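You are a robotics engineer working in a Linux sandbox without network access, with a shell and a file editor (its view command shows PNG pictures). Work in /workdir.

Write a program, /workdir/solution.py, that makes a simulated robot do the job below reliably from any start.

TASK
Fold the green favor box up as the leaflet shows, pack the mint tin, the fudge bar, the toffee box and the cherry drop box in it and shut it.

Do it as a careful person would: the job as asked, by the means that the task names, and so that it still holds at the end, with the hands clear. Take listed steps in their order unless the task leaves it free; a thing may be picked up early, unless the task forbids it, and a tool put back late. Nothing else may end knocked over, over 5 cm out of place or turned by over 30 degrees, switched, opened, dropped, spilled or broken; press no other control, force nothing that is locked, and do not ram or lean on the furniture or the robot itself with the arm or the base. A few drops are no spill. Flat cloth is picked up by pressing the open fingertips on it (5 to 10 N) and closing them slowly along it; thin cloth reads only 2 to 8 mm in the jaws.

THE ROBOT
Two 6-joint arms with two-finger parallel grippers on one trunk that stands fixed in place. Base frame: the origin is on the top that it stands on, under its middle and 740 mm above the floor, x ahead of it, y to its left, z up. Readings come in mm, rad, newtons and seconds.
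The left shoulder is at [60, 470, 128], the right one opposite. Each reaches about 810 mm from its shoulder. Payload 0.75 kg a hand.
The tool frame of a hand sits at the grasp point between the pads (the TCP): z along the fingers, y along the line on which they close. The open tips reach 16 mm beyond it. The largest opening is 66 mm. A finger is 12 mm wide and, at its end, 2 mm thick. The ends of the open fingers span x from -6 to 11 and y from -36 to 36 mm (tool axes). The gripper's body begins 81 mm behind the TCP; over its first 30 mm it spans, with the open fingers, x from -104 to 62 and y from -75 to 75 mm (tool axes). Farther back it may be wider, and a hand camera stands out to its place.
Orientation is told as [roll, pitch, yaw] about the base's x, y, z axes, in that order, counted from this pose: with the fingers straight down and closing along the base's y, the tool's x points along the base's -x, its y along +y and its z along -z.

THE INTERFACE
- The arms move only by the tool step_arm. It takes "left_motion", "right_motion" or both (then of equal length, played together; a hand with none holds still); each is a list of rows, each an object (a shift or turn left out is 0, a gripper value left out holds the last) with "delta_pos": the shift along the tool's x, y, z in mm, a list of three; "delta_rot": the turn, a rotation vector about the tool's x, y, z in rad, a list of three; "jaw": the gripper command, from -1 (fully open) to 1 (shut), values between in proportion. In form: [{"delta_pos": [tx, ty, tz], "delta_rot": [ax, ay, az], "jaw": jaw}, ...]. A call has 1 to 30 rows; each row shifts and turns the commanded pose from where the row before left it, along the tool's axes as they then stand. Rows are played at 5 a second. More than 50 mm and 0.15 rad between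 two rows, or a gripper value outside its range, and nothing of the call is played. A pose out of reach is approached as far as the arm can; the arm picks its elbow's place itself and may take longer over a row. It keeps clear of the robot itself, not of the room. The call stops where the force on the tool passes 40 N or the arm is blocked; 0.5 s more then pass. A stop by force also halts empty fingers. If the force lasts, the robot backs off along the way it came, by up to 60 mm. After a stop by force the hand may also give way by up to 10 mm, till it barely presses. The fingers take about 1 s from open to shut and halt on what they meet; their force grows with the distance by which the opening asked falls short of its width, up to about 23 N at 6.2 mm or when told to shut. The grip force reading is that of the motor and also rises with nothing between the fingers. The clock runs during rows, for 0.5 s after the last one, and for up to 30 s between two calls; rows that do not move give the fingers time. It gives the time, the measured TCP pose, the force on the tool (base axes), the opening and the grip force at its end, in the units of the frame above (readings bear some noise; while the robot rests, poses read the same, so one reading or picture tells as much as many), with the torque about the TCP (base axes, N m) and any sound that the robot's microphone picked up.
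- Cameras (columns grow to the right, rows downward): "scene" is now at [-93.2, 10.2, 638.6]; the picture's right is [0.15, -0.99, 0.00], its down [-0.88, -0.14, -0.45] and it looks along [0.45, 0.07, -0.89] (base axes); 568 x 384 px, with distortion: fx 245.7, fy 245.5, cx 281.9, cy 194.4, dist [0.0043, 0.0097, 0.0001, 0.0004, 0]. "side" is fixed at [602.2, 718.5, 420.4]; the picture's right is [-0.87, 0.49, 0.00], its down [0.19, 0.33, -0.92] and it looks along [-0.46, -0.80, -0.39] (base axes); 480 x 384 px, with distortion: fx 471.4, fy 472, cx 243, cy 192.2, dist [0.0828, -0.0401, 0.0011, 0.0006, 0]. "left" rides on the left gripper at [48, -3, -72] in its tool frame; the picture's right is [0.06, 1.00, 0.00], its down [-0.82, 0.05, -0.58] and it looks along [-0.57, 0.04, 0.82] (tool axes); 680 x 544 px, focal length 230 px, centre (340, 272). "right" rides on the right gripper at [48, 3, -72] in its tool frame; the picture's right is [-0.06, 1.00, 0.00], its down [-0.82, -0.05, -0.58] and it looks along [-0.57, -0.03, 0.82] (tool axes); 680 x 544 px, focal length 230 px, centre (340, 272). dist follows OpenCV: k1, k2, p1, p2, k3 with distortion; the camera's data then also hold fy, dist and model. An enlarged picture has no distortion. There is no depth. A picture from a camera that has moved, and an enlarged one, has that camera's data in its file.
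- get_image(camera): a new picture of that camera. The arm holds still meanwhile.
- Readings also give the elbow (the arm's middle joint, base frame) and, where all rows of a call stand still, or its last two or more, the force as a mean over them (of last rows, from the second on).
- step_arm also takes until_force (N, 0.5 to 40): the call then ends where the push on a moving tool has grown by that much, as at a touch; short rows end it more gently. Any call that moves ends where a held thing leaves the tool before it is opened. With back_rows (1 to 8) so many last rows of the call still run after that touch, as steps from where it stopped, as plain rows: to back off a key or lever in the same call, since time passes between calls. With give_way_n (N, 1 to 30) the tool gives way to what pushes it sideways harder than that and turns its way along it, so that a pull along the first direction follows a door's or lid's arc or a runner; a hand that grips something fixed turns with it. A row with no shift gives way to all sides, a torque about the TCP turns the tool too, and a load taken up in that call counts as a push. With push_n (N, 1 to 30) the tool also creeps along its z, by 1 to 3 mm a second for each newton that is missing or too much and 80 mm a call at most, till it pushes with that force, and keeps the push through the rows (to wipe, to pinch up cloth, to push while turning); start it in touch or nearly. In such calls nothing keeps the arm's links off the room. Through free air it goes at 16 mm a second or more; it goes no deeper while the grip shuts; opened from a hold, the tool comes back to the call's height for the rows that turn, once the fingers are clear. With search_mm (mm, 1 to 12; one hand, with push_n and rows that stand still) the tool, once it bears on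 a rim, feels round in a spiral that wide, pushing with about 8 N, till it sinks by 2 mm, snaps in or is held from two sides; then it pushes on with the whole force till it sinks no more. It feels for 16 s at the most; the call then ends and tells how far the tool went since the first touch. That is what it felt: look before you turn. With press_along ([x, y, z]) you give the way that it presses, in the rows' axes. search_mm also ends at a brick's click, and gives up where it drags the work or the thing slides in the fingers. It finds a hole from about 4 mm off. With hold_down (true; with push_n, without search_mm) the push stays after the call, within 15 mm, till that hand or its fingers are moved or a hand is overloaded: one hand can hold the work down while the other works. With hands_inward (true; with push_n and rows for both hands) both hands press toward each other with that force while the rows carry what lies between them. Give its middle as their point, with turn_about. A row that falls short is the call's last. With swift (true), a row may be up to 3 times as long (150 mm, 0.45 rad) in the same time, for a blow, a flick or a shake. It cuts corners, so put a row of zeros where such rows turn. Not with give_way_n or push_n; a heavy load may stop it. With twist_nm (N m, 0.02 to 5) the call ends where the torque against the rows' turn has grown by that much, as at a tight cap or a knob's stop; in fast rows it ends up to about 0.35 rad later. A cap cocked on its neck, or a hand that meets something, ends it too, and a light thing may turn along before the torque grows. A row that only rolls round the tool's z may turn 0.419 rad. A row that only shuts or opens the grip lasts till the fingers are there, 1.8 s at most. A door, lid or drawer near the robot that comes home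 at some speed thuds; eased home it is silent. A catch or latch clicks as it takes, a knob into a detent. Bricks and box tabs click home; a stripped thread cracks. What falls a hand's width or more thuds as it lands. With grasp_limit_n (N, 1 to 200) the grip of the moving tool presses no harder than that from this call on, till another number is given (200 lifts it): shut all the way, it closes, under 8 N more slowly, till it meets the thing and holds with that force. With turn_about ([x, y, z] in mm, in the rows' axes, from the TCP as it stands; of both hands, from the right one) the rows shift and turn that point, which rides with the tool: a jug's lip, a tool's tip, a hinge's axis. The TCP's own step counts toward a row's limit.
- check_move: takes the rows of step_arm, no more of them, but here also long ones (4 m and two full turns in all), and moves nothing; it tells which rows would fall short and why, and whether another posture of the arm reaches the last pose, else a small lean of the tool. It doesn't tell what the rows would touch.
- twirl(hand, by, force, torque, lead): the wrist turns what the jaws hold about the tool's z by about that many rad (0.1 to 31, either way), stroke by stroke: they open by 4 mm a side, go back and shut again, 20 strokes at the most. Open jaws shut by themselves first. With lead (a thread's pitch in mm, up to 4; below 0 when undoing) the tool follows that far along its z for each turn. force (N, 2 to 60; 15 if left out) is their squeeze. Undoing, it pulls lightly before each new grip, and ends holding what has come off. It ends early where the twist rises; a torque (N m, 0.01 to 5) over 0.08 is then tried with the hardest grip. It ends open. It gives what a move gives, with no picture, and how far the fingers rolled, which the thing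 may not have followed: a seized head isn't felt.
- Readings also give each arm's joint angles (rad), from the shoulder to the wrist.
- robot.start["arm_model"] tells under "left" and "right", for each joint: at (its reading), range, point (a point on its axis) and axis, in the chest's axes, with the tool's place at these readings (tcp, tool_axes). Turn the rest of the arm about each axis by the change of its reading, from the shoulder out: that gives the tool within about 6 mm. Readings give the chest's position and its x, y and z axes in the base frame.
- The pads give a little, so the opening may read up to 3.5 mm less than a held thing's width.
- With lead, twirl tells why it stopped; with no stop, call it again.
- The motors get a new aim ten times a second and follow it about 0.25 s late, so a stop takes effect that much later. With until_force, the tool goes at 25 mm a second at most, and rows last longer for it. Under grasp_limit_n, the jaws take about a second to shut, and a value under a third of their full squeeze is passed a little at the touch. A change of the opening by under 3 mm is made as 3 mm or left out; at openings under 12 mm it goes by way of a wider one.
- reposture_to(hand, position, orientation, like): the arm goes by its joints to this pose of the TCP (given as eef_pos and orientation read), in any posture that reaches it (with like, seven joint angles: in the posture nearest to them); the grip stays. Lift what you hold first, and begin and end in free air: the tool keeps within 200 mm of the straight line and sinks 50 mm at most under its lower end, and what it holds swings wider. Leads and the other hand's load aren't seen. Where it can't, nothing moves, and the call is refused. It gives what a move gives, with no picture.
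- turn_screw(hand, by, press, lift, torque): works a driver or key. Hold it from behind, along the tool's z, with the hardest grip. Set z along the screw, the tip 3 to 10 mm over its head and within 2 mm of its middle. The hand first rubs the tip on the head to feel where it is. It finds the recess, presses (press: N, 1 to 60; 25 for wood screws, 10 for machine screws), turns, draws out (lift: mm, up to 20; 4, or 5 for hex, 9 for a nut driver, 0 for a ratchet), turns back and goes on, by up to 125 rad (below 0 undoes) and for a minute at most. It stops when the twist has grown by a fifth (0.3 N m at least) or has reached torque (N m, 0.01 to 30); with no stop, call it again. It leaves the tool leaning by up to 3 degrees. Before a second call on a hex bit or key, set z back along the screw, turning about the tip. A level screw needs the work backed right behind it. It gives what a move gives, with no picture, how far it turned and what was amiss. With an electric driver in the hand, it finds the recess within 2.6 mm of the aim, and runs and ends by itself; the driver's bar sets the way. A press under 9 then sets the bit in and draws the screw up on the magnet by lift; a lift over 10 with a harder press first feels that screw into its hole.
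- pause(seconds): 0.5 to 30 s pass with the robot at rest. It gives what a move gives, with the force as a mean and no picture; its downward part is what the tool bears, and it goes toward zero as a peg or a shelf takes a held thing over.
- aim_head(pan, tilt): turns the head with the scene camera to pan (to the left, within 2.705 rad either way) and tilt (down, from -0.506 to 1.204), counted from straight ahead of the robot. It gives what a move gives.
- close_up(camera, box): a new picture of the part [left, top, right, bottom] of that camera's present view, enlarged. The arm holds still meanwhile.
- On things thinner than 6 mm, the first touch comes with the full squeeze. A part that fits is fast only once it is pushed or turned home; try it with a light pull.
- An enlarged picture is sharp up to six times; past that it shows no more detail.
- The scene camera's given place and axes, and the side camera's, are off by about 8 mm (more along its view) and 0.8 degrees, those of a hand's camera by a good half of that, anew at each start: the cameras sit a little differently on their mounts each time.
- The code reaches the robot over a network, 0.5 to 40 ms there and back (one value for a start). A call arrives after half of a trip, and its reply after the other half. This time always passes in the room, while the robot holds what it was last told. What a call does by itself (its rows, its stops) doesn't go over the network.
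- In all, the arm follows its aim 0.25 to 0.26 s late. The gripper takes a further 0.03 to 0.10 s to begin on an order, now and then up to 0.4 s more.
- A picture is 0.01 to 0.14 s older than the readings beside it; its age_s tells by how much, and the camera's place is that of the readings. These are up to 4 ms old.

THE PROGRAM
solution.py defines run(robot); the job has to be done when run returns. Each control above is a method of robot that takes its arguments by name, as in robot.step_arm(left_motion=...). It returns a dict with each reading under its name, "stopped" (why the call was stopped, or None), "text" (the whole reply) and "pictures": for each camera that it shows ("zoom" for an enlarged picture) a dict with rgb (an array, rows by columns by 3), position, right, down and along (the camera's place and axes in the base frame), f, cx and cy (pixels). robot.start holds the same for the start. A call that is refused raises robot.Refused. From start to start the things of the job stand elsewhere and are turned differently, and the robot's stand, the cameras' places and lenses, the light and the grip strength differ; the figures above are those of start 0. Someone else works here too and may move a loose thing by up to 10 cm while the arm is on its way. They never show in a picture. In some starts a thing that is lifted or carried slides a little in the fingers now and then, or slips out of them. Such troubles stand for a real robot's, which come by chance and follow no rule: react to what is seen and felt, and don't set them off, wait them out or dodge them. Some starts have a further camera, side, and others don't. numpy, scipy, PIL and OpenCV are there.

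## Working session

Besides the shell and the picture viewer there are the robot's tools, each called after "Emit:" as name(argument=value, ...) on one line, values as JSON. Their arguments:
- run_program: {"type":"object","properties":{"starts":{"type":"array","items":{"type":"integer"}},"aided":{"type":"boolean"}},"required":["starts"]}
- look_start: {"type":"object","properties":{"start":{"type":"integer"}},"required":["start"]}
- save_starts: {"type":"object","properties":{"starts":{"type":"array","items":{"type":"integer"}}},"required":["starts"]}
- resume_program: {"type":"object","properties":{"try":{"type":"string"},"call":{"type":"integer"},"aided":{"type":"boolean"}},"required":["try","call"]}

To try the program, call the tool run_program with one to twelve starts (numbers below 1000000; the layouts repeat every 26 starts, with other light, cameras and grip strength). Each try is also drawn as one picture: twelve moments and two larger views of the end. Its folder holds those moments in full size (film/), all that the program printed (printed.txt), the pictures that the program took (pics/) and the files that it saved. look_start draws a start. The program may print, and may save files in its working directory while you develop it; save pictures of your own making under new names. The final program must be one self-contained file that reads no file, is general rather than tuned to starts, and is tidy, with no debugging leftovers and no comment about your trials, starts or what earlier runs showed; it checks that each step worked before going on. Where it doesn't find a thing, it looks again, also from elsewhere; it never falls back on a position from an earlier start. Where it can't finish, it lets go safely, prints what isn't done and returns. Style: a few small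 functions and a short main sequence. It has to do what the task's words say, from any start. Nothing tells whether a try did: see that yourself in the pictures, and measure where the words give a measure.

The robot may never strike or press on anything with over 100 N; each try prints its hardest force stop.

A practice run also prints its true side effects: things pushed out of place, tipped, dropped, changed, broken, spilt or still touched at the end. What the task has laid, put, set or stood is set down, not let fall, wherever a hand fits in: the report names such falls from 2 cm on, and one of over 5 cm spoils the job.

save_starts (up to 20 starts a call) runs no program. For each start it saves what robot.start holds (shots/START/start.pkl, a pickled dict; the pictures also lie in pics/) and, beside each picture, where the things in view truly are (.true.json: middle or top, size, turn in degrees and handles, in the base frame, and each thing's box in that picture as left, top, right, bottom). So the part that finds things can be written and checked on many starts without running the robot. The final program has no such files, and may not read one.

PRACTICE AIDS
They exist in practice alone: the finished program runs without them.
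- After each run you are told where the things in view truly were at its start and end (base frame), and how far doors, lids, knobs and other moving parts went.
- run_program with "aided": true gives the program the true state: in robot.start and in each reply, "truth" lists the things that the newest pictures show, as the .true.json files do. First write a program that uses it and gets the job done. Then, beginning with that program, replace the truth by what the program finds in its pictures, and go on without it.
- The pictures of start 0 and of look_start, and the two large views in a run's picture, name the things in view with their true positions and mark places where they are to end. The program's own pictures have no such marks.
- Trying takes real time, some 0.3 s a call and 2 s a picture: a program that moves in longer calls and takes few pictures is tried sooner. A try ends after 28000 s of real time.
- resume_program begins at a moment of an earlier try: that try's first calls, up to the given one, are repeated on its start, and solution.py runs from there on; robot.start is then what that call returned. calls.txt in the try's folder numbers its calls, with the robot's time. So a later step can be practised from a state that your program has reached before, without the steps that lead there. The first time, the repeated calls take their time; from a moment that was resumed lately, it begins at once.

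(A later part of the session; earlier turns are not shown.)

Emit:
run_program(starts=[0], aided=true)

```text
start 0: the program ran to its end; ended at 11 s after 9 calls; force stops 0; side effects: none; picture: runs/003_start0/film.png
truly, at the start (base frame, mm): green favor box middle [226.0, 27.0, 2.0], turned 99.0 degrees; mint tin middle [181.0, -317.0, 9.0], turned -153.0 degrees; green favor box inside top [222.0, 26.0, 3.0], turned 99.0 degrees; fudge bar middle [175.0, -209.0, 9.0], turned -44.0 degrees; toffee box middle [221.0, 351.0, 9.0], turned 131.0 degrees; cherry drop box middle [89.0, 242.0, 9.0], turned -93.0 degrees; green favor box left front ear middle [322.0, -72.0, 2.0], turned to -0.0 degrees (shut 90.0, open 0.0); green favor box left outer wall middle [245.0, -92.0, 2.0], turned to -0.0 degrees (shut 90.0, open 0.0); green favor box left wall top middle [250.0, -121.0, 2.0], turned to 0.0 degrees (shut 90.0, open 0.0); green favor box left inner wall middle [254.0, -150.0, 2.0], turned to 0.0 degrees (shut 90.0, open 0.0); green favor box front wall middle [305.0, 40.0, 2.0], turned to 0.0 degrees (shut 90.0, open 0.0); green favor box right front ear middle [286.0, 152.0, 2.0], turned to -0.0 degrees (shut 90.0, open 0.0); green favor box left back ear middle [166.0, -98.0, 2.0], turned to 0.0 degrees (shut 90.0, open 0.0); green favor box right inner wall middle [197.0, 204.0, 2.0], turned to 0.0 degrees (shut 90.0, open 0.0); green favor box right wall top middle [202.0, 175.0, 2.0], turned to 0.0 degrees (shut 90.0, open 0.0); green favor box back wall middle [146.0, 14.0, 2.0], turned to -0.0 degrees (shut 90.0, open 0.0)
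truly, at the end (base frame, mm): green favor box middle [226.0, 27.0, 2.0], turned 99.0 degrees; mint tin middle [181.0, -317.0, 9.0], turned -153.0 degrees; green favor box inside top [222.0, 26.0, 3.0], turned 99.0 degrees; fudge bar middle [175.0, -209.0, 9.0], turned -44.0 degrees; toffee box middle [221.0, 351.0, 9.0], turned 131.0 degrees; cherry drop box middle [89.0, 242.0, 9.0], turned -93.0 degrees; green favor box left front ear middle [322.0, -72.0, 2.0], turned to -0.0 degrees (shut 90.0, open 0.0); green favor box left outer wall middle [245.0, -92.0, 2.0], turned to -0.0 degrees (shut 90.0, open 0.0); green favor box left wall top middle [250.0, -121.0, 2.0], turned to 0.0 degrees (shut 90.0, open 0.0); green favor box left inner wall middle [254.0, -150.0, 2.0], turned to 0.0 degrees (shut 90.0, open 0.0); green favor box front wall middle [305.0, 40.0, 2.0], turned to 0.0 degrees (shut 90.0, open 0.0); green favor box right front ear middle [286.0, 152.0, 2.0], turned to -0.0 degrees (shut 90.0, open 0.0); green favor box left back ear middle [166.0, -98.0, 2.0], turned to 0.0 degrees (shut 90.0, open 0.0); green favor box right inner wall middle [197.0, 204.0, 2.0], turned to 0.0 degrees (shut 90.0, open 0.0); green favor box right wall top middle [202.0, 175.0, 2.0], turned to 0.0 degrees (shut 90.0, open 0.0); green favor box back wall middle [146.0, 14.0, 2.0], turned to -0.0 degrees (shut 90.0, open 0.0)
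truly, parts that move: green favor box left front ear turns from 90 (shut) to 0 (open) degrees: -0 at the start, -0 to -0 on the way, -0 at the end; green favor box left outer wall turns from 90 (shut) to 0 (open) degrees: -0 at the start, -0 to -0 on the way, -0 at the end; green favor box left wall top turns from 90 (shut) to 0 (open) degrees: 0 at the start, 0 to 0 on the way, 0 at the end; green favor box left inner wall turns from 90 (shut) to 0 (open) degrees: 0 at the start, 0 to 0 on the way, 0 at the end; green favor box front wall turns from 90 (shut) to 0 (open) degrees: 0 at the start, 0 to 0 on the way, 0 at the end; green favor box right front ear turns from 90 (shut) to 0 (open) degrees: -0 at the start, -0 to -0 on the way, -0 at the end; green favor box left back ear turns from 90 (shut) to 0 (open) degrees: 0 at the start, 0 to 0 on the way, 0 at the end; green favor box right inner wall turns from 90 (shut) to 0 (open) degrees: 0 at the start, 0 to 0 on the way, 0 at the end
 [202.0, 171.0, 2.0], "now": 0.0, "shut_open": [90.0, 0.0]}, {"name": "green favor box back wall", "centre": [146.0, 14.0, 2.0], "moves": "turns", "axis": [-0.16, 0.99, 0.0], "pivot": [173.0, 18.0, 2.0], "now": -0.0, "shut_open": [90.0, 0.0]}]
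a_side {'position': [602.2, 718.5, 420.4], 'right': [-0.8692, 0.4944, 0.0], 'down': [0.1904, 0.3347, -0.9229], 'along': [-0.4563, -0.8022, -0.3851], 'f': 959.4, 'cx': -9.3, 'cy': 286.9, 'age_s': 0.048} (384, 480, 3)
a_side2 {'position': [602.2, 718.5, 420.4], 'right': [-0.8692, 0.4944, 0.0], 'down': [0.1904, 0.3347, -0.9229], 'along': [-0.4563, -0.8022, -0.3851], 'f': 876.6, 'cx': 190.7, 'cy': 104.1, 'age_s': 0.078} (384, 480, 3)
a_scene {'position': [-93.2, 10.2, 638.6], 'right': [0.1513, -0.9885, 0.0], 'down': [-0.8824, -0.1351, -0.4507], 'along': [0.4455, 0.0682, -0.8927], 'f': 627.3, 'cx': 250.6, 'cy': 113.4, 'age_s': 0.052} (383, 568, 3)
time_s: 2.8
left_eef_pos: [350.7, 227.6, 250.5]
left_orientation: [0.005, 0.01, 0.0]
left_force: [-0.5, 0.6, -1.1]
left_torque: [-0.03, 0.02, 0.02]
left_finger_gap: 66.0
left_finger_force: 0.0
left_joint angles: [0.693, 0.077, 0.0, 1.401, 0.003, 1.676, 0.693]
left_elbow: [123.1, 417.0, 423.1]
right_eef_pos: [344.6, -82.5, 205.5]
right_orientation: [-0.01, 0.009, 0.002]
right_force: [-0.9, -2.5, -1.5]
right_torque: [0.09, -0.07, 0.0]
right_finger_gap: 66.0
right_finger_force: 0.0
right_joint angles: [0.937, 0.454, 0.0, 1.004, 0.002, 1.696, 0.935]
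right_elbow: [170.0, -320.9, 371.0]
chest position: [-0.1, -0.1, 128.1]
chest axes: [[1.0, 0.0, 0.0], [0.0, 1.0, 0.0], [0.0, 0.0, 1.0]]
head pan, tilt: [2.698, 1.201] []
a_back {'position': [-213.9, 25.6, 632.4], 'right': [0.4288, 0.9034, 0.0], 'down': [0.8422, -0.3998, -0.3618], 'along': [-0.3268, 0.1551, -0.9323], 'f': 245.7, 'cx': 281.9, 'cy': 194.4, 'fy': 245.5, 'dist': [0.0043, 0.0097, 0.0001, 0.0004, 0.0], 'model': 'radial', 'age_s': 0.031} (384, 568, 3)
a_back2 {'position': [-213.9, -25.7, 632.4], 'right': [-0.4292, 0.9032, 0.0], 'down': [0.8418, 0.4001, -0.3625], 'along': [-0.3274, -0.1556, -0.932], 'f': 245.7, 'cx': 281.9, 'cy': 194.4, 'fy': 245.5, 'dist': [0.0043, 0.0097, 0.0001, 0.0004, 0.0], 'model': 'radial', 'age_s': 0.041} (384, 568, 3)
a_back3 {'position': [-159.9, 59.7, 632.5], 'right': [1.0, -0.002, 0.0], 'down': [-0.0019, -0.9318, -0.363], 'along': [0.0007, 0.363, -0.9318], 'f': 245.7, 'cx': 281.9, 'cy': 194.4, 'fy': 245.5, 'dist': [0.0043, 0.0097, 0.0001, 0.0004, 0.0], 'model': 'radial', 'age_s': 0.048} (384, 568, 3)
```

```bash
cd /workdir; ls -R runs/003_start0; cat runs/003_start0/calls.txt; head -c 1500 runs/003_start0/printed.txt; cd runs/003_start0; python3 -c "
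import cv2, numpy as np, glob
f=lambda n: cv2.imread(glob.glob('**/'+n+'.png',recursive=True)[0])
a=np.hstack([cv2.resize(f('a_side'),(960,768),interpolation=cv2.INTER_CUBIC),cv2.resize(f('a_side2'),(960,768),interpolation=cv2.INTER_CUBIC)])
b=np.hstack([cv2.resize(f('a_back'),(960,649),interpolation=cv2.INTER_CUBIC)[::-1,::-1],cv2.resize(f('a_scene'),(960,649),interpolation=cv2.INTER_CUBIC)])
cv2.imwrite('/workdir/tmp/v.png',np.vstack([a,b]))
"
```

```text
runs/003_start0:
a_back.png
a_back2.png
a_back3.png
a_scene.png
a_side.png
a_side2.png
calls.txt
film
film.png
pics
printed.txt
solution.py

runs/003_start0/film:
00_0s.png
01_0s.png
02_3s.png
03_3s.png
04_3s.png
05_7s.png
06_7s.png
07_11s.png
08_11s.png
09_11s.png
10_11s.png
11_11s.png

runs/003_start0/pics:
000_left.json
000_left.png
000_right.json
000_right.png
000_scene.json
000_scene.png
000_side.json
000_side.png
001_zoom.json
001_zoom.png
002_zoom.json
002_zoom.png
003_zoom.json
003_zoom.png
005_scene.json
005_scene.png
007_scene.json
007_scene.png
009_scene.json
009_scene.png
1 0.0 s close_up
2 0.1 s close_up
3 0.1 s close_up
4 2.8 s aim_head
5 2.8 s get_image
6 7.5 s aim_head
7 7.5 s get_image
8 11.4 s aim_head
9 11.4 s get_image
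['Refused', 'start']
[{"name": "green favor box", "centre": [226.0, 27.0, 2.0], "size": [186.0, 108.0, 3.0], "yaw": 99.0, "tilt": 0, "foot_top_z": [0.0, 3.0]}, {"name": "mint tin", "centre": [181.0, -317.0, 9.0], "size": [60.0, 40.0, 17.0], "yaw": -153.0, "tilt": 0, "foot_top_z": [0.0, 17.0]}, {"name": "green favor box inside", "top": [222.0, 26.0, 3.0], "size": [142.0, 81.0], "yaw": 99.0}, {"name": "fudge bar", "centre": [175.0, -209.0, 9.0], "size": [75.0, 34.0, 17.0], "yaw": -44.0, "tilt": 0, "foot_top_z": [0.0, 17.0]}, {"name": "toffee box", "centre": [221.0, 351.0, 9.0], "size": [65.0, 42.0, 17.0], "yaw": 131.0, "tilt": 0, "foot_top_z": [0.0, 17.0]}, {"name": "cherry drop box", "centre": [89.0, 242.0, 9.0], "size": [70.0, 36.0, 17.0], "yaw": -93.0, "tilt": 0, "foot_top_z": [0.0, 17.0]}, {"name": "green favor box left front ear", "centre": [322.0, -72.0, 2.0], "handles": [[321.0, -91.0, 2.0]], "moves": "turns", "axis": [-0.99, -0.16, 0.0], "pivot": [320.0, -49.0, 2.0], "now": -0.0, "shut_open": [90.0, 0.0]}, {"name": "green favor box left outer wall", "centre": [245.0, -92.0, 2.0], "moves": "turns", "axis": [-0.99, -0.16, 0.0], "pivot": [241.0, -65.0, 2.0], "now": -0.0, "shut_open": [90.0, 0.0]}, {"name": "green favor box left wall top", "centre": [250.0, -121.0, 2.0], "moves": "turns", "axis": [-0.99, -0.16, 0.0], "pivot": [249.0, -118.0, 2.0], "now": 0.0, "shut_open": [90.0, 0.0]}, {"name": "green favor box left inner wall", "centre": [254.0, -150.0, 2.0], "handles": [[
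```

View /workdir/tmp/v.png

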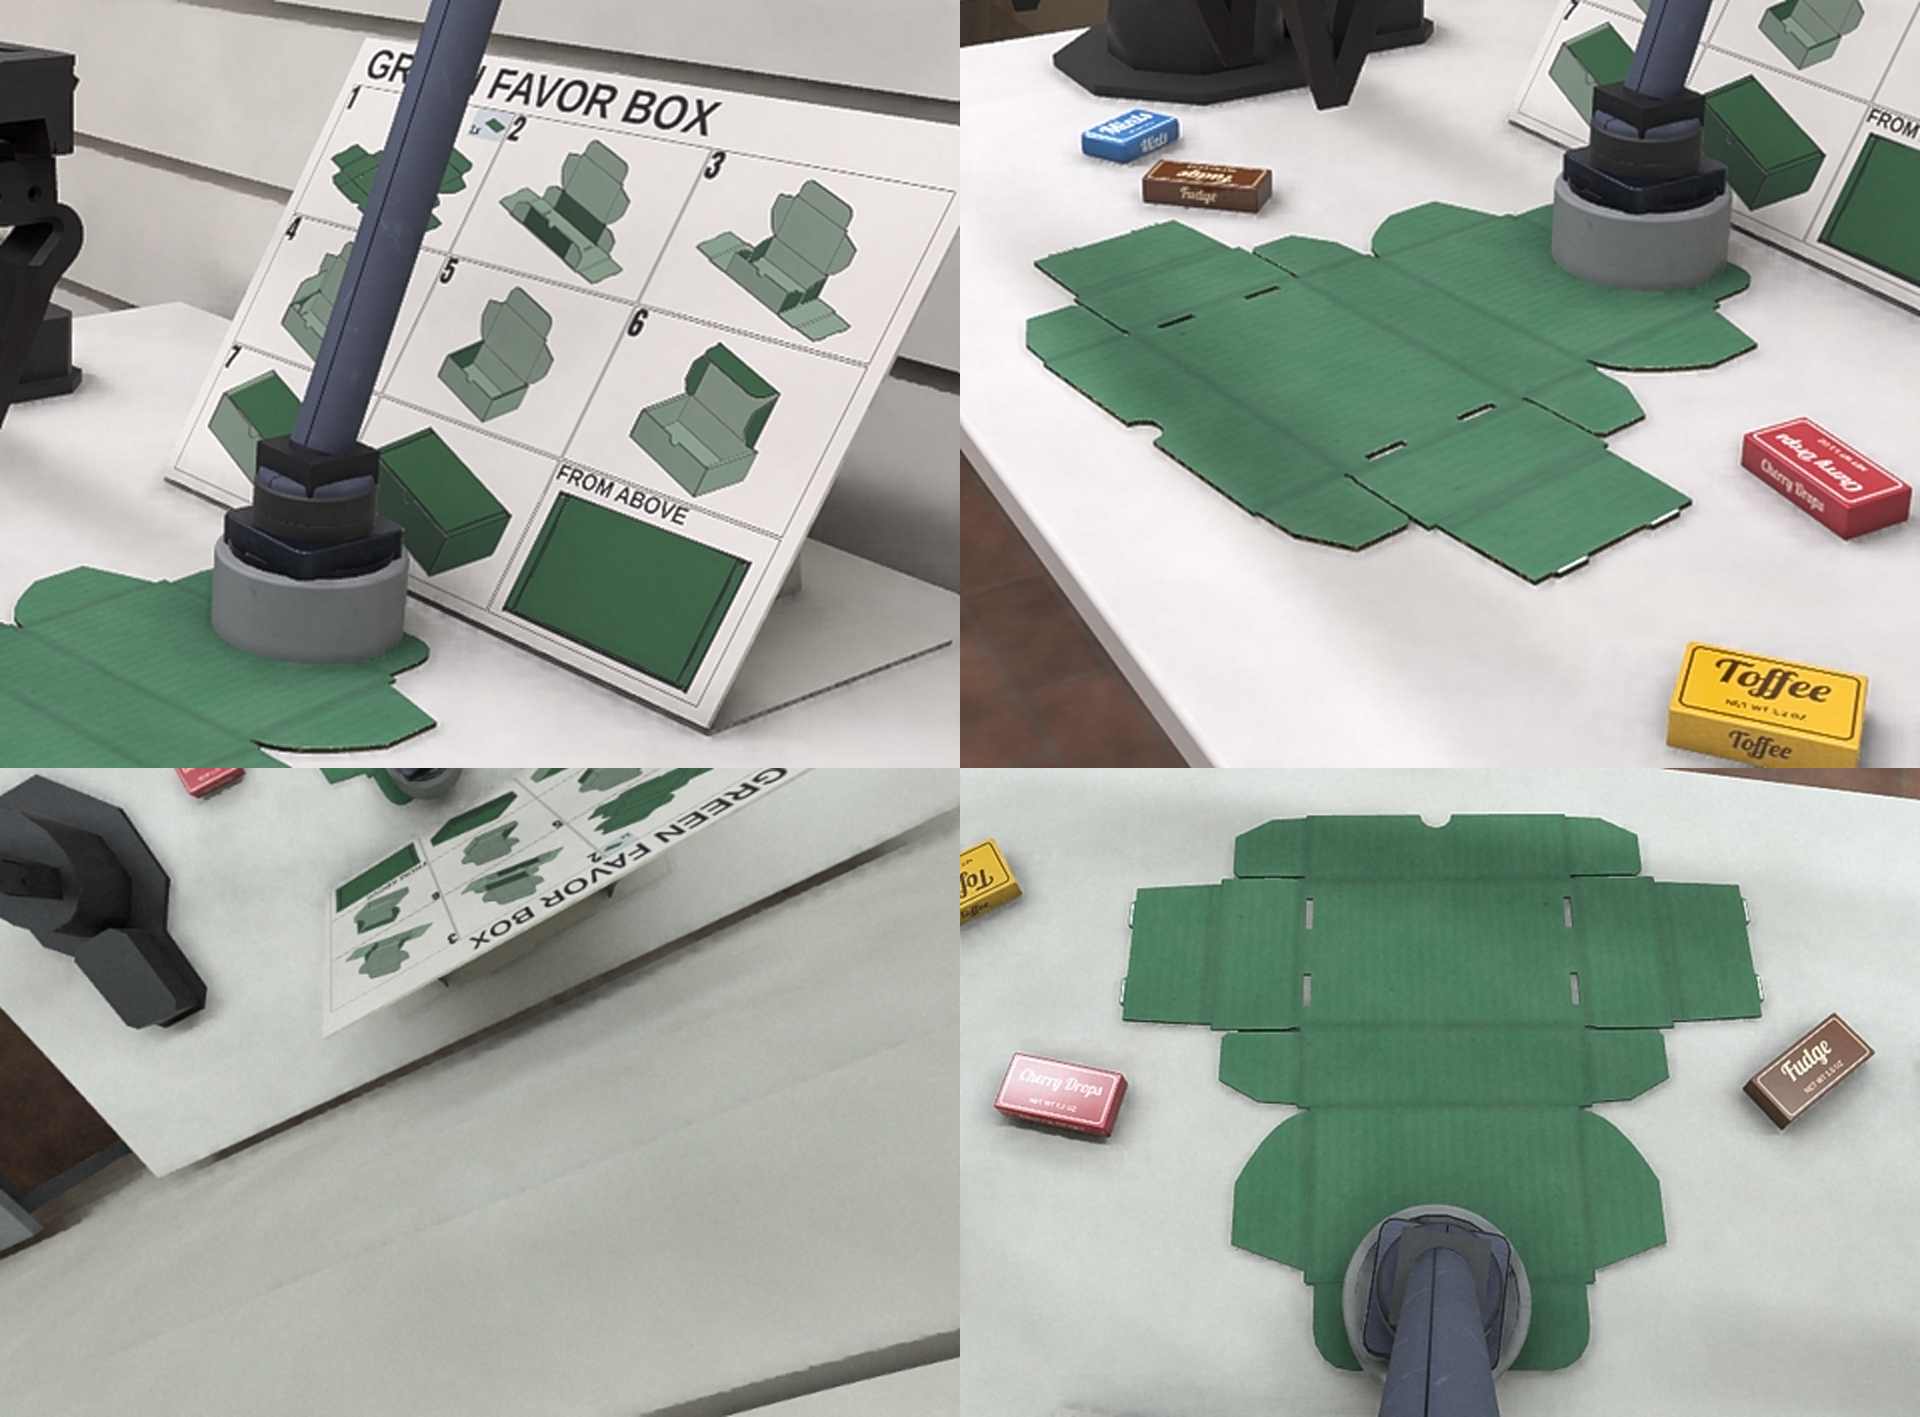

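```bash
cd /workdir; python3 -c "
import json, glob, numpy as np, collections
P=collections.defaultdict(list)
for s in range(26):
    th={}
    for f in glob.glob(f'shots/{s}/pics/*.true.json'):
        for t in json.load(open(f))['things']: th[t['name']]=t
    b=th['green favor box']
    a=np.radians(b['yaw']-90); R=np.array([[np.cos(a),np.sin(a),0],[-np.sin(a),np.cos(a),0],[0,0,1]])
    for n,t in th.items():
        if 'favor' in n and 'pivot' in t:
            c=np.array(b['centre'])
            P[n].append(np.r_[R@(t['centre']-c),R@(t['pivot']-c),R@t['axis'],t['shut_open'], R@(t['handles'][0]-c) if 'handles' in t else [0,0,0]])
for n,v in P.items(): print(n,len(v),np.round(np.mean(v,0),1).tolist())
"
cat > solution.py <<'EOF'
import numpy as np, cv2, json
def save(name, r, key):
    p = r['pictures'][key]
    cv2.imwrite(name + '.png', p['rgb'][..., ::-1])
def run(robot):
    for i,(x,y) in enumerate([(345,95),(395,100),(445,108),(330,130),(380,140),(432,150),(315,165),(365,180),(420,195)]):
        save('l%d'%i, robot.close_up(camera='side', box=[x-35,y-28,x+35,y+28]), 'zoom')
EOF
```

```text
green favor box left front ear 26 [79.0, -113.5, 0.0, 81.3, -89.9, 0.0, -1.0, -0.0, 0.0, 90.0, 0.0, 75.2, -132.0, 0.0]
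green favor box left outer wall 25 [-0.1, -120.1, 0.0, -0.0, -93.3, 0.0, -1.0, -0.0, 0.0, 90.0, 0.0, 0.0, 0.0, 0.0]
green favor box left wall top 24 [0.1, -149.9, 0.0, -0.1, -146.4, 0.0, -1.0, -0.0, 0.0, 90.0, 0.0, 0.0, 0.0, 0.0]
green favor box left inner wall 22 [0.1, -179.1, 0.0, -0.1, -153.2, 0.0, -1.0, -0.0, 0.0, 90.0, 0.0, 0.1, -197.3, 0.0]
green favor box front wall 25 [80.3, -0.1, 0.0, 54.0, -0.1, 0.0, 0.0, -1.0, 0.0, 90.0, 0.0, 0.0, 0.0, 0.0]
green favor box right front ear 25 [79.2, 113.4, 0.0, 81.3, 89.9, 0.0, 1.0, 0.0, 0.0, 90.0, 0.0, 75.2, 131.9, 0.0]
green favor box left back ear 11 [-79.3, -113.6, 0.0, -81.5, -90.0, 0.0, -1.0, 0.0, 0.0, 90.0, 0.0, -75.3, -132.0, 0.0]
green favor box right inner wall 20 [-0.1, 179.2, 0.0, 0.0, 153.2, 0.0, 1.0, 0.0, 0.0, 90.0, 0.0, -0.0, 197.2, 0.0]
green favor box right wall top 22 [0.0, 149.8, 0.0, 0.0, 146.2, 0.0, 1.0, -0.0, 0.0, 90.0, 0.0, 0.0, 0.0, 0.0]
green favor box back wall 10 [-80.8, 0.2, 0.0, -54.0, 0.0, 0.0, -0.0, 1.0, 0.0, 90.0, 0.0, 0.0, 0.0, 0.0]
green favor box right outer wall 24 [-0.0, 120.0, 0.0, 0.1, 93.2, 0.0, 1.0, -0.0, 0.0, 90.0, 0.0, 0.0, 0.0, 0.0]
green favor box right back ear 13 [-79.0, 113.3, 0.0, -81.1, 89.8, 0.0, 1.0, 0.0, 0.0, 90.0, 0.0, -75.1, 132.0, 0.0]
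green favor box left lid wing 4 [-160.7, -101.1, 0.0, -157.8, -81.9, 0.0, -1.0, -0.0, 0.0, 90.0, 0.0, -172.2, -117.6, 0.0]
green favor box right lid wing 3 [-159.9, 101.6, 0.0, -157.7, 82.6, 0.0, 1.0, 0.0, 0.0, 90.0, 0.0, -171.5, 118.7, 0.0]
```

Emit:
run_program(starts=[0])

```text
start 0: the program ran to its end; ended at 0 s after 9 calls; force stops 0; side effects: none; picture: runs/004_start0/film.png
truly, at the start (base frame, mm): green favor box middle [226.0, 27.0, 2.0], turned 99.0 degrees; mint tin middle [181.0, -317.0, 9.0], turned -153.0 degrees; green favor box inside top [222.0, 26.0, 3.0], turned 99.0 degrees; fudge bar middle [175.0, -209.0, 9.0], turned -44.0 degrees; toffee box middle [221.0, 351.0, 9.0], turned 131.0 degrees; cherry drop box middle [89.0, 242.0, 9.0], turned -93.0 degrees; green favor box left front ear middle [322.0, -72.0, 2.0], turned to -0.0 degrees (shut 90.0, open 0.0); green favor box left outer wall middle [245.0, -92.0, 2.0], turned to -0.0 degrees (shut 90.0, open 0.0); green favor box left wall top middle [250.0, -121.0, 2.0], turned to 0.0 degrees (shut 90.0, open 0.0); green favor box left inner wall middle [254.0, -150.0, 2.0], turned to 0.0 degrees (shut 90.0, open 0.0); green favor box front wall middle [305.0, 40.0, 2.0], turned to 0.0 degrees (shut 90.0, open 0.0); green favor box right front ear middle [286.0, 152.0, 2.0], turned to -0.0 degrees (shut 90.0, open 0.0); green favor box left back ear middle [166.0, -98.0, 2.0], turned to 0.0 degrees (shut 90.0, open 0.0); green favor box right inner wall middle [197.0, 204.0, 2.0], turned to 0.0 degrees (shut 90.0, open 0.0); green favor box right wall top middle [202.0, 175.0, 2.0], turned to 0.0 degrees (shut 90.0, open 0.0); green favor box back wall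 middle [146.0, 14.0, 2.0], turned to -0.0 degrees (shut 90.0, open 0.0)
truly, at the end (base frame, mm): green favor box middle [226.0, 27.0, 2.0], turned 99.0 degrees; mint tin middle [181.0, -317.0, 9.0], turned -153.0 degrees; green favor box inside top [222.0, 26.0, 3.0], turned 99.0 degrees; fudge bar middle [175.0, -209.0, 9.0], turned -44.0 degrees; toffee box middle [221.0, 351.0, 9.0], turned 131.0 degrees; cherry drop box middle [89.0, 242.0, 9.0], turned -93.0 degrees; green favor box left front ear middle [322.0, -72.0, 2.0], turned to -0.0 degrees (shut 90.0, open 0.0); green favor box left outer wall middle [245.0, -92.0, 2.0], turned to -0.0 degrees (shut 90.0, open 0.0); green favor box left wall top middle [250.0, -121.0, 2.0], turned to 0.0 degrees (shut 90.0, open 0.0); green favor box left inner wall middle [254.0, -150.0, 2.0], turned to 0.0 degrees (shut 90.0, open 0.0); green favor box front wall middle [305.0, 40.0, 2.0], turned to 0.0 degrees (shut 90.0, open 0.0); green favor box right front ear middle [286.0, 152.0, 2.0], turned to -0.0 degrees (shut 90.0, open 0.0); green favor box left back ear middle [166.0, -98.0, 2.0], turned to 0.0 degrees (shut 90.0, open 0.0); green favor box right inner wall middle [197.0, 204.0, 2.0], turned to 0.0 degrees (shut 90.0, open 0.0); green favor box right wall top middle [202.0, 175.0, 2.0], turned to 0.0 degrees (shut 90.0, open 0.0); green favor box back wall middle [146.0, 14.0, 2.0], turned to -0.0 degrees (shut 90.0, open 0.0)
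truly, parts that move: green favor box left front ear turns from 90 (shut) to 0 (open) degrees: -0 at the start, -0 to -0 on the way, -0 at the end; green favor box left outer wall turns from 90 (shut) to 0 (open) degrees: -0 at the start, -0 to -0 on the way, -0 at the end; green favor box left wall top turns from 90 (shut) to 0 (open) degrees: 0 at the start, 0 to 0 on the way, 0 at the end; green favor box left inner wall turns from 90 (shut) to 0 (open) degrees: 0 at the start, 0 to 0 on the way, 0 at the end; green favor box front wall turns from 90 (shut) to 0 (open) degrees: 0 at the start, 0 to 0 on the way, 0 at the end; green favor box right front ear turns from 90 (shut) to 0 (open) degrees: -0 at the start, -0 to -0 on the way, -0 at the end; green favor box left back ear turns from 90 (shut) to 0 (open) degrees: 0 at the start, 0 to 0 on the way, 0 at the end; green favor box right inner wall turns from 90 (shut) to 0 (open) degrees: 0 at the start, 0 to 0 on the way, 0 at the end
```

```bash
cd /workdir/runs/004_start0; python3 -c "
import cv2, numpy as np
ims=[cv2.imread('l%d.png'%i) for i in range(9)]
cv2.imwrite('/workdir/tmp/v.png',np.vstack([np.hstack(ims[r*3:r*3+3]) for r in range(3)]))
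"
```

```text
(no output)
```

View /workdir/tmp/v.png

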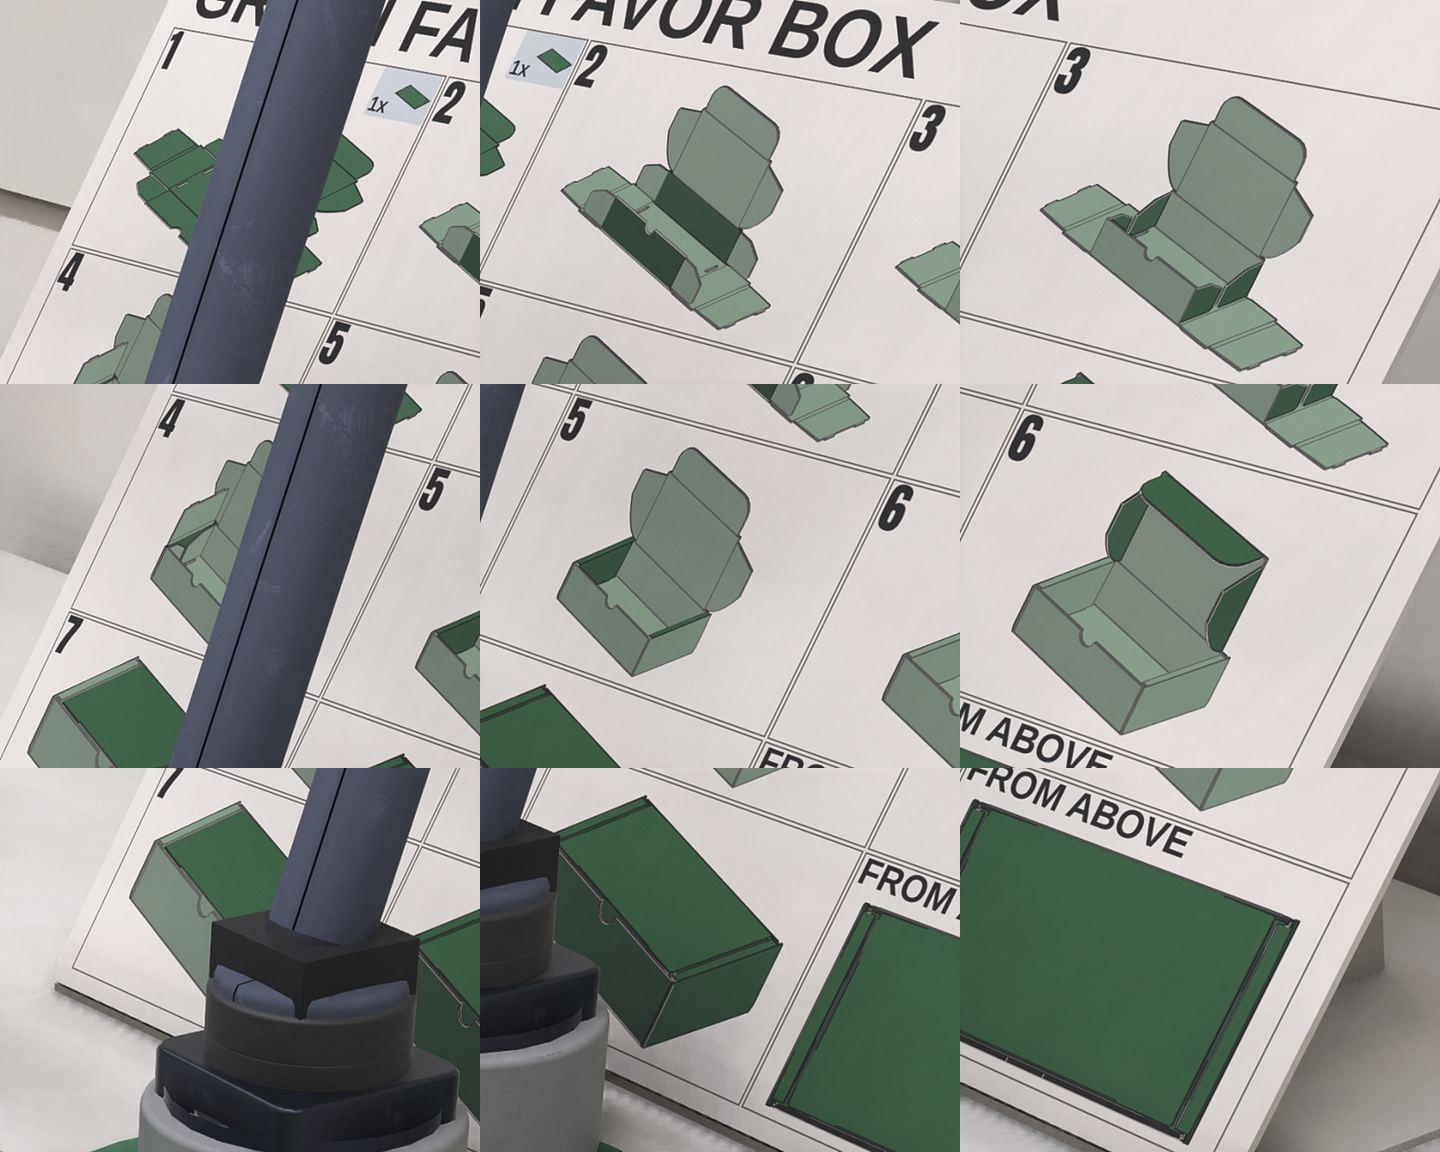

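```bash
cd /workdir; pip list 2>/dev/null | head -30; which gcc g++ cc; mkdir -p dev; cat > dev/base0.py <<'EOF'
import numpy as np, cv2, json, time, pickle
from scipy.spatial.transform import Rotation as Rot
np.set_printoptions(precision=1, suppress=True, linewidth=200)
R0 = np.diag([-1.0, 1.0, -1.0])
def pose_of(r, hand):
    return np.array(r[hand + '_eef_pos']), Rot.from_euler('xyz', r[hand + '_orientation']).as_matrix() @ R0
def rv(M): return Rot.from_matrix(M).as_rotvec()
def rows_between(p0, Ra, p1, Rb, n, jaw=None):
    rows = []; w = rv(Ra.T @ Rb) / n; R = Ra
    for i in range(n):
        row = dict(delta_pos=(R.T @ (p1 - p0) / n).tolist(), delta_rot=w.tolist())
        if jaw is not None: row['jaw'] = jaw
        rows.append(row); R = R @ Rot.from_rotvec(w).as_matrix()
    return rows
def save(name, r, key):
    p = r['pictures'][key]
    cv2.imwrite(name + '.png', p['rgb'][..., ::-1])
    pickle.dump(r, open(name + '.pkl', 'wb'))
EOF
cat dev/base0.py > solution.py; cat >> solution.py <<'EOF'
def run(robot):
    r = robot.start
    h = 'right'
    p, R = pose_of(r, h)
    def show(tag, r, pc, Rc):
        q, Q = pose_of(r, h)
        print(tag, 't', r['time_s'], 'cmd', pc, 'err', q - pc, 'rot', np.degrees(rv(Q @ Rc.T)), 'F', r[h + '_force'], r['stopped'], list(r['pictures']), round(time.time() - t0, 1))
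    t0 = time.time()
    for i in range(3):
        r = robot.step_arm(right_motion=[{}] * 2); show('zero', r, p, R)
    print(r['text'])
    for d, n in [((-100, -100, 0), 5), ((0, 0, 0), 2), ((0, 0, 0), 2), ((0, 0, -100), 5), ((0, 0, 0), 2), ((0, 0, 2), 1), ((0, 0, 2), 1), ((0, 0, 2), 1), ((0, 0, 2), 1),((0, 0, 2), 1), ((0, 0, -2), 1),((0, 0, -2), 1),((0, 0, -2), 1),((0, 0, -2), 1),
                 ((2, 0, 0), 1), ((2, 0, 0), 1), ((2, 0, 0), 1), ((2, 0, 0), 1), ((-2, 0, 0), 1), ((-2, 0, 0), 1), ((-2, 0, 0), 1), ((0, 100, 0), 10), ((0, -100, 0), 10), ((0, 0, 50), 5), ((0, 0, -50), 5)]:
        p1 = p + d
        r = robot.step_arm(right_motion=rows_between(p, R, p1, R, n)); p = p1; show(str(d), r, p, R)
    r = robot.pause(seconds=2); show('pause', r, p, R)
    print(robot.check_move(right_motion=[dict(delta_pos=[0, 900, 0])]))
EOF
```

```text
which: no gcc in (/usr/local/sbin:/usr/local/bin:/usr/sbin:/usr/bin:/sbin:/bin)
which: no g++ in (/usr/local/sbin:/usr/local/bin:/usr/sbin:/usr/bin:/sbin:/bin)
which: no cc in (/usr/local/sbin:/usr/local/bin:/usr/sbin:/usr/bin:/sbin:/bin)
```

Emit:
run_program(starts=[0])

```text
start 0: the program ran to its end; ended at 31 s after 30 calls; force stops 0; side effects: none; picture: runs/005_start0/film.png
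truly, at the start (base frame, mm): green favor box middle [226.0, 27.0, 2.0], turned 99.0 degrees; mint tin middle [181.0, -317.0, 9.0], turned -153.0 degrees; green favor box inside top [222.0, 26.0, 3.0], turned 99.0 degrees; fudge bar middle [175.0, -209.0, 9.0], turned -44.0 degrees; toffee box middle [221.0, 351.0, 9.0], turned 131.0 degrees; cherry drop box middle [89.0, 242.0, 9.0], turned -93.0 degrees; green favor box left front ear middle [322.0, -72.0, 2.0], turned to -0.0 degrees (shut 90.0, open 0.0); green favor box left outer wall middle [245.0, -92.0, 2.0], turned to -0.0 degrees (shut 90.0, open 0.0); green favor box left wall top middle [250.0, -121.0, 2.0], turned to 0.0 degrees (shut 90.0, open 0.0); green favor box left inner wall middle [254.0, -150.0, 2.0], turned to 0.0 degrees (shut 90.0, open 0.0); green favor box front wall middle [305.0, 40.0, 2.0], turned to 0.0 degrees (shut 90.0, open 0.0); green favor box right front ear middle [286.0, 152.0, 2.0], turned to -0.0 degrees (shut 90.0, open 0.0); green favor box left back ear middle [166.0, -98.0, 2.0], turned to 0.0 degrees (shut 90.0, open 0.0); green favor box right inner wall middle [197.0, 204.0, 2.0], turned to 0.0 degrees (shut 90.0, open 0.0); green favor box right wall top middle [202.0, 175.0, 2.0], turned to 0.0 degrees (shut 90.0, open 0.0); green favor box back wall middle [146.0, 14.0, 2.0], turned to -0.0 degrees (shut 90.0, open 0.0)
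truly, at the end (base frame, mm): green favor box middle [226.0, 27.0, 2.0], turned 99.0 degrees; mint tin middle [181.0, -317.0, 9.0], turned -153.0 degrees; green favor box inside top [222.0, 26.0, 3.0], turned 99.0 degrees; fudge bar middle [175.0, -209.0, 9.0], turned -44.0 degrees; toffee box middle [221.0, 351.0, 9.0], turned 131.0 degrees; cherry drop box middle [89.0, 242.0, 9.0], turned -93.0 degrees; green favor box left inner wall middle [254.0, -150.0, 2.0], turned to 0.0 degrees (shut 90.0, open 0.0); green favor box left wall top middle [250.0, -121.0, 2.0], turned to 0.0 degrees (shut 90.0, open 0.0); green favor box left outer wall middle [245.0, -92.0, 2.0], turned to -0.0 degrees (shut 90.0, open 0.0); green favor box left back ear middle [166.0, -98.0, 2.0], turned to 0.0 degrees (shut 90.0, open 0.0); green favor box left front ear middle [322.0, -72.0, 2.0], turned to -0.0 degrees (shut 90.0, open 0.0); green favor box left lid wing middle [84.0, -99.0, 2.0], turned to 0.0 degrees (shut 90.0, open 0.0); green favor box back wall middle [146.0, 14.0, 2.0], turned to -0.0 degrees (shut 90.0, open 0.0); green favor box front wall middle [305.0, 40.0, 2.0], turned to 0.0 degrees (shut 90.0, open 0.0); green favor box right front ear middle [286.0, 152.0, 2.0], turned to -0.0 degrees (shut 90.0, open 0.0); green favor box lid middle [68.0, 1.0, 2.0], turned to -0.0 degrees (shut 90.0, open 0.0)
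truly, parts that move: green favor box left front ear turns from 90 (shut) to 0 (open) degrees: -0 at the start, -0 to -0 on the way, -0 at the end; green favor box left outer wall turns from 90 (shut) to 0 (open) degrees: -0 at the start, -0 to -0 on the way, -0 at the end; green favor box left wall top turns from 90 (shut) to 0 (open) degrees: 0 at the start, 0 to 0 on the way, 0 at the end; green favor box left inner wall turns from 90 (shut) to 0 (open) degrees: 0 at the start, 0 to 0 on the way, 0 at the end; green favor box front wall turns from 90 (shut) to 0 (open) degrees: 0 at the start, 0 to 0 on the way, 0 at the end; green favor box right front ear turns from 90 (shut) to 0 (open) degrees: -0 at the start, -0 to -0 on the way, -0 at the end; green favor box left back ear turns from 90 (shut) to 0 (open) degrees: 0 at the start, 0 to 0 on the way, 0 at the end; green favor box right inner wall turns from 90 (shut) to 0 (open) degrees: 0 at the start, 0 to 0 on the way, 0 at the end
3, -2.0] None [] 9.1
(0, 0, 2) t 11.5 cmd [ 244.5 -182.4  113.3] err [-0.1 -2.2 -0.9] rot [ 0.1 -0.2 -0. ] F [-1.6, -2.5, -3.4] None [] 10.0
(0, 0, 2) t 12.2 cmd [ 244.5 -182.4  115.3] err [-0.4 -2.6 -1.9] rot [ 0.  -0.1 -0. ] F [-1.0, -2.6, -3.3] None [] 10.5
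(0, 0, -2) t 13.0 cmd [ 244.5 -182.4  113.3] err [-0.3 -2.5  0.3] rot [ 0.  -0.1 -0. ] F [-0.4, -0.1, -0.7] None [] 11.0
(0, 0, -2) t 13.7 cmd [ 244.5 -182.4  111.3] err [ 0.2 -1.6  2.4] rot [ 0.2 -0.2 -0. ] F [-0.6, -0.6, 0.2] None [] 11.5
(0, 0, -2) t 14.4 cmd [ 244.5 -182.4  109.3] err [ 0.8 -0.6  4.2] rot [ 0.5 -0.5 -0. ] F [-0.1, -1.1, 1.3] None [] 12.1
(0, 0, -2) t 15.2 cmd [ 244.5 -182.4  107.3] err [1.5 0.4 6.1] rot [ 0.7 -0.6 -0.1] F [1.8, 1.4, 3.2] None [] 12.7
(2, 0, 0) t 15.9 cmd [ 246.5 -182.4  107.3] err [-0.6  0.4  5.8] rot [ 0.7 -0.6 -0.1] F [-0.4, -0.1, 2.2] None [] 13.2
(2, 0, 0) t 16.6 cmd [ 248.5 -182.4  107.3] err [-1.  -0.8  4.9] rot [ 0.6 -0.5 -0. ] F [-1.3, -0.8, 2.0] None [] 14.0
(2, 0, 0) t 17.3 cmd [ 250.5 -182.4  107.3] err [-1.7 -1.5  3.9] rot [ 0.5 -0.4 -0. ] F [-3.0, -3.0, 0.1] None [] 14.5
(2, 0, 0) t 18.0 cmd [ 252.5 -182.4  107.3] err [-2.6 -2.2  2.9] rot [ 0.4 -0.3 -0. ] F [-3.8, -4.6, -0.4] None [] 15.1
(-2, 0, 0) t 18.8 cmd [ 250.5 -182.4  107.3] err [-0.5 -2.   3. ] rot [ 0.4 -0.4 -0. ] F [-2.5, -3.4, -0.4] None [] 15.7
(-2, 0, 0) t 19.5 cmd [ 248.5 -182.4  107.3] err [ 1.3 -1.7  3. ] rot [ 0.4 -0.4  0.1] F [0.7, -0.8, 0.5] None [] 16.4
(-2, 0, 0) t 20.2 cmd [ 246.5 -182.4  107.3] err [ 1.6 -0.7  3. ] rot [ 0.4 -0.4 -0. ] F [0.2, 1.0, 1.3] None [] 17.0
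(0, 100, 0) t 22.7 cmd [246.5 -82.4 107.3] err [ 0.8 -3.   4.3] rot [ 0.5 -0.5  0.1] F [-2.9, -6.7, -1.2] None [] 19.1
(0, -100, 0) t 25.3 cmd [ 246.5 -182.4  107.3] err [-0.2  1.2 -3.5] rot [-0.6  0.3 -0.1] F [5.1, 5.4, -0.1] None [] 21.1
(0, 0, 50) t 26.8 cmd [ 246.5 -182.4  157.3] err [-1.5 -1.5 -8.4] rot [-0.9  0.5 -0.1] F [0.7, -0.4, -4.9] None [] 22.2
(0, 0, -50) t 28.3 cmd [ 246.5 -182.4  107.3] err [0.  0.5 7.9] rot [ 1.  -0.7 -0.1] F [0.3, 1.2, 2.9] None [] 23.3
pause t 30.8 cmd [ 246.5 -182.4  107.3] err [0.2 0.3 6.7] rot [ 0.9 -0.7 -0.1] F [0.2, 0.1, 2.6] None [] 24.9
{'stopped': None, 'text': 'right hand would fall short: row 1 (row 1: the arm is stretched; short by 641.0 mm and 0.0 rad; no clear posture reaches the last pose from here)', 'right hand would fall short': 'row 1 (row 1: the arm is stretched; short by 641.0 mm and 0.0 rad; no clear posture reaches the last pose from here)', 'pictures': {}}
```

```bash
cd /workdir; cat $(ls -d runs/* | tail -1)/printed.txt
```

```text
zero t 1.0 cmd [344.5 -82.4 205.3] err [ 0.  -0.2  0. ] rot [0. 0. 0.] F [0.0, -2.5, -1.2] None [] 0.7
zero t 1.9 cmd [344.5 -82.4 205.3] err [ 0.  -0.1  0.1] rot [0. 0. 0.] F [-0.7, -1.8, -0.9] None [] 1.3
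zero t 2.8 cmd [344.5 -82.4 205.3] err [ 0.1 -0.1  0.1] rot [0. 0. 0.] F [-0.1, -1.7, -1.6] None [] 2.2
time_s: 2.8
left_eef_pos: [350.8, 227.6, 250.6]
left_orientation: [0.005, 0.01, 0.0]
left_force: [-2.6, -0.4, -0.6]
left_mean force: [-1.77, 0.95, -1.22]
left_torque: [0.0, -0.05, 0.03]
left_finger_gap: 66.0
left_finger_force: 0.1
left_joint angles: [0.693, 0.077, 0.0, 1.401, 0.003, 1.676, 0.693]
left_elbow: [123.1, 417.0, 423.1]
right_eef_pos: [344.6, -82.5, 205.4]
right_orientation: [-0.01, 0.009, 0.002]
right_force: [-0.1, -1.7, -1.6]
right_mean force: [-1.22, -1.67, -0.82]
right_torque: [0.05, -0.01, 0.0]
right_finger_gap: 66.0
right_finger_force: 0.1
right_joint angles: [0.937, 0.454, 0.0, 1.004, 0.002, 1.696, 0.935]
right_elbow: [170.0, -321.1, 371.1]
right joints allow a turn about the tool's z of: [2.094, -3.84]
chest position: [-0.1, -0.1, 128.1]
chest axes: [[1.0, 0.0, 0.0], [0.0, 1.0, 0.0], [0.0, 0.0, 1.0]]
head pan, tilt: [0.152, 1.103]
(-100, -100, 0) t 4.3 cmd [ 244.5 -182.4  205.3] err [ 2.5  0.7 -2.9] rot [-0.5  0.2  0. ] F [4.0, 5.3, 2.6] None [] 3.9
(0, 0, 0) t 5.3 cmd [ 244.5 -182.4  205.3] err [ 1.9  0.1 -3.5] rot [-0.6  0.3  0. ] F [3.0, 5.9, 2.5] None [] 4.7
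(0, 0, 0) t 6.2 cmd [ 244.5 -182.4  205.3] err [ 1.8  0.  -3.5] rot [-0.6  0.3  0. ] F [4.0, 5.5, 2.1] None [] 5.7
(0, 0, -100) t 7.7 cmd [ 244.5 -182.4  105.3] err [1.8 0.2 8.6] rot [ 0.9 -0.7 -0. ] F [-0.5, 1.8, 2.9] None [] 6.8
(0, 0, 0) t 8.6 cmd [ 244.5 -182.4  105.3] err [1.8 0.5 7.2] rot [ 0.9 -0.7 -0. ] F [0.8, 0.8, 3.0] None [] 7.4
(0, 0, 2) t 9.3 cmd [ 244.5 -182.4  107.3] err [1.7 0.4 5.1] rot [ 0.9 -0.7 -0. ] F [-0.7, -0.6, 1.1] None [] 7.9
(0, 0, 2) t 10.1 cmd [ 244.5 -182.4  109.3] err [ 1.2 -0.4  3. ] rot [ 0.7 -0.6 -0. ] F [-1.3, -1.6, -1.5] None [] 8.4
(0, 0, 2) t 10.8 cmd [ 244.5 -182.4  111.3] err [ 0.4 -1.3  1.2] rot [ 0.4 -0.4 -0. ] F [-0.2, -1.3, -2.0] None [] 9.1
(0, 0, 2) t 11.5 cmd [ 244.5 -182.4  113.3] err [-0.1 -2.2 -0.9] rot [ 0.1 -0.2 -0. ] F [-1.6, -2.5, -3.4] None [] 10.0
(0, 0, 2) t 12.2 cmd [ 244.5 -182.4  115.3] err [-0.4 -2.6 -1.9] rot [ 0.  -0.1 -0. ] F [-1.0, -2.6, -3.3] None [] 10.5
(0, 0, -2) t 13.0 cmd [ 244.5 -182.4  113.3] err [-0.3 -2.5  0.3] rot [ 0.  -0.1 -0. ] F [-0.4, -0.1, -0.7] None [] 11.0
(0, 0, -2) t 13.7 cmd [ 244.5 -182.4  111.3] err [ 0.2 -1.6  2.4] rot [ 0.2 -0.2 -0. ] F [-0.6, -0.6, 0.2] None [] 11.5
(0, 0, -2) t 14.4 cmd [ 244.5 -182.4  109.3] err [ 0.8 -0.6  4.2] rot [ 0.5 -0.5 -0. ] F [-0.1, -1.1, 1.3] None [] 12.1
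(0, 0, -2) t 15.2 cmd [ 244.5 -182.4  107.3] err [1.5 0.4 6.1] rot [ 0.7 -0.6 -0.1] F [1.8, 1.4, 3.2] None [] 12.7
(2, 0, 0) t 15.9 cmd [ 246.5 -182.4  107.3] err [-0.6  0.4  5.8] rot [ 0.7 -0.6 -0.1] F [-0.4, -0.1, 2.2] None [] 13.2
(2, 0, 0) t 16.6 cmd [ 248.5 -182.4  107.3] err [-1.  -0.8  4.9] rot [ 0.6 -0.5 -0. ] F [-1.3, -0.8, 2.0] None [] 14.0
(2, 0, 0) t 17.3 cmd [ 250.5 -182.4  107.3] err [-1.7 -1.5  3.9] rot [ 0.5 -0.4 -0. ] F [-3.0, -3.0, 0.1] None [] 14.5
(2, 0, 0) t 18.0 cmd [ 252.5 -182.4  107.3] err [-2.6 -2.2  2.9] rot [ 0.4 -0.3 -0. ] F [-3.8, -4.6, -0.4] None [] 15.1
(-2, 0, 0) t 18.8 cmd [ 250.5 -182.4  107.3] err [-0.5 -2.   3. ] rot [ 0.4 -0.4 -0. ] F [-2.5, -3.4, -0.4] None [] 15.7
(-2, 0, 0) t 19.5 cmd [ 248.5 -182.4  107.3] err [ 1.3 -1.7  3. ] rot [ 0.4 -0.4  0.1] F [0.7, -0.8, 0.5] None [] 16.4
(-2, 0, 0) t 20.2 cmd [ 246.5 -182.4  107.3] err [ 1.6 -0.7  3. ] rot [ 0.4 -0.4 -0. ] F [0.2, 1.0, 1.3] None [] 17.0
(0, 100, 0) t 22.7 cmd [246.5 -82.4 107.3] err [ 0.8 -3.   4.3] rot [ 0.5 -0.5  0.1] F [-2.9, -6.7, -1.2] None [] 19.1
(0, -100, 0) t 25.3 cmd [ 246.5 -182.4  107.3] err [-0.2  1.2 -3.5] rot [-0.6  0.3 -0.1] F [5.1, 5.4, -0.1] None [] 21.1
(0, 0, 50) t 26.8 cmd [ 246.5 -182.4  157.3] err [-1.5 -1.5 -8.4] rot [-0.9  0.5 -0.1] F [0.7, -0.4, -4.9] None [] 22.2
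(0, 0, -50) t 28.3 cmd [ 246.5 -182.4  107.3] err [0.  0.5 7.9] rot [ 1.  -0.7 -0.1] F [0.3, 1.2, 2.9] None [] 23.3
pause t 30.8 cmd [ 246.5 -182.4  107.3] err [0.2 0.3 6.7] rot [ 0.9 -0.7 -0.1] F [0.2, 0.1, 2.6] None [] 24.9
{'stopped': None, 'text': 'right hand would fall short: row 1 (row 1: the arm is stretched; short by 641.0 mm and 0.0 rad; no clear posture reaches the last pose from here)', 'right hand would fall short': 'row 1 (row 1: the arm is stretched; short by 641.0 mm and 0.0 rad; no clear posture reaches the last pose from here)', 'pictures': {}}
```

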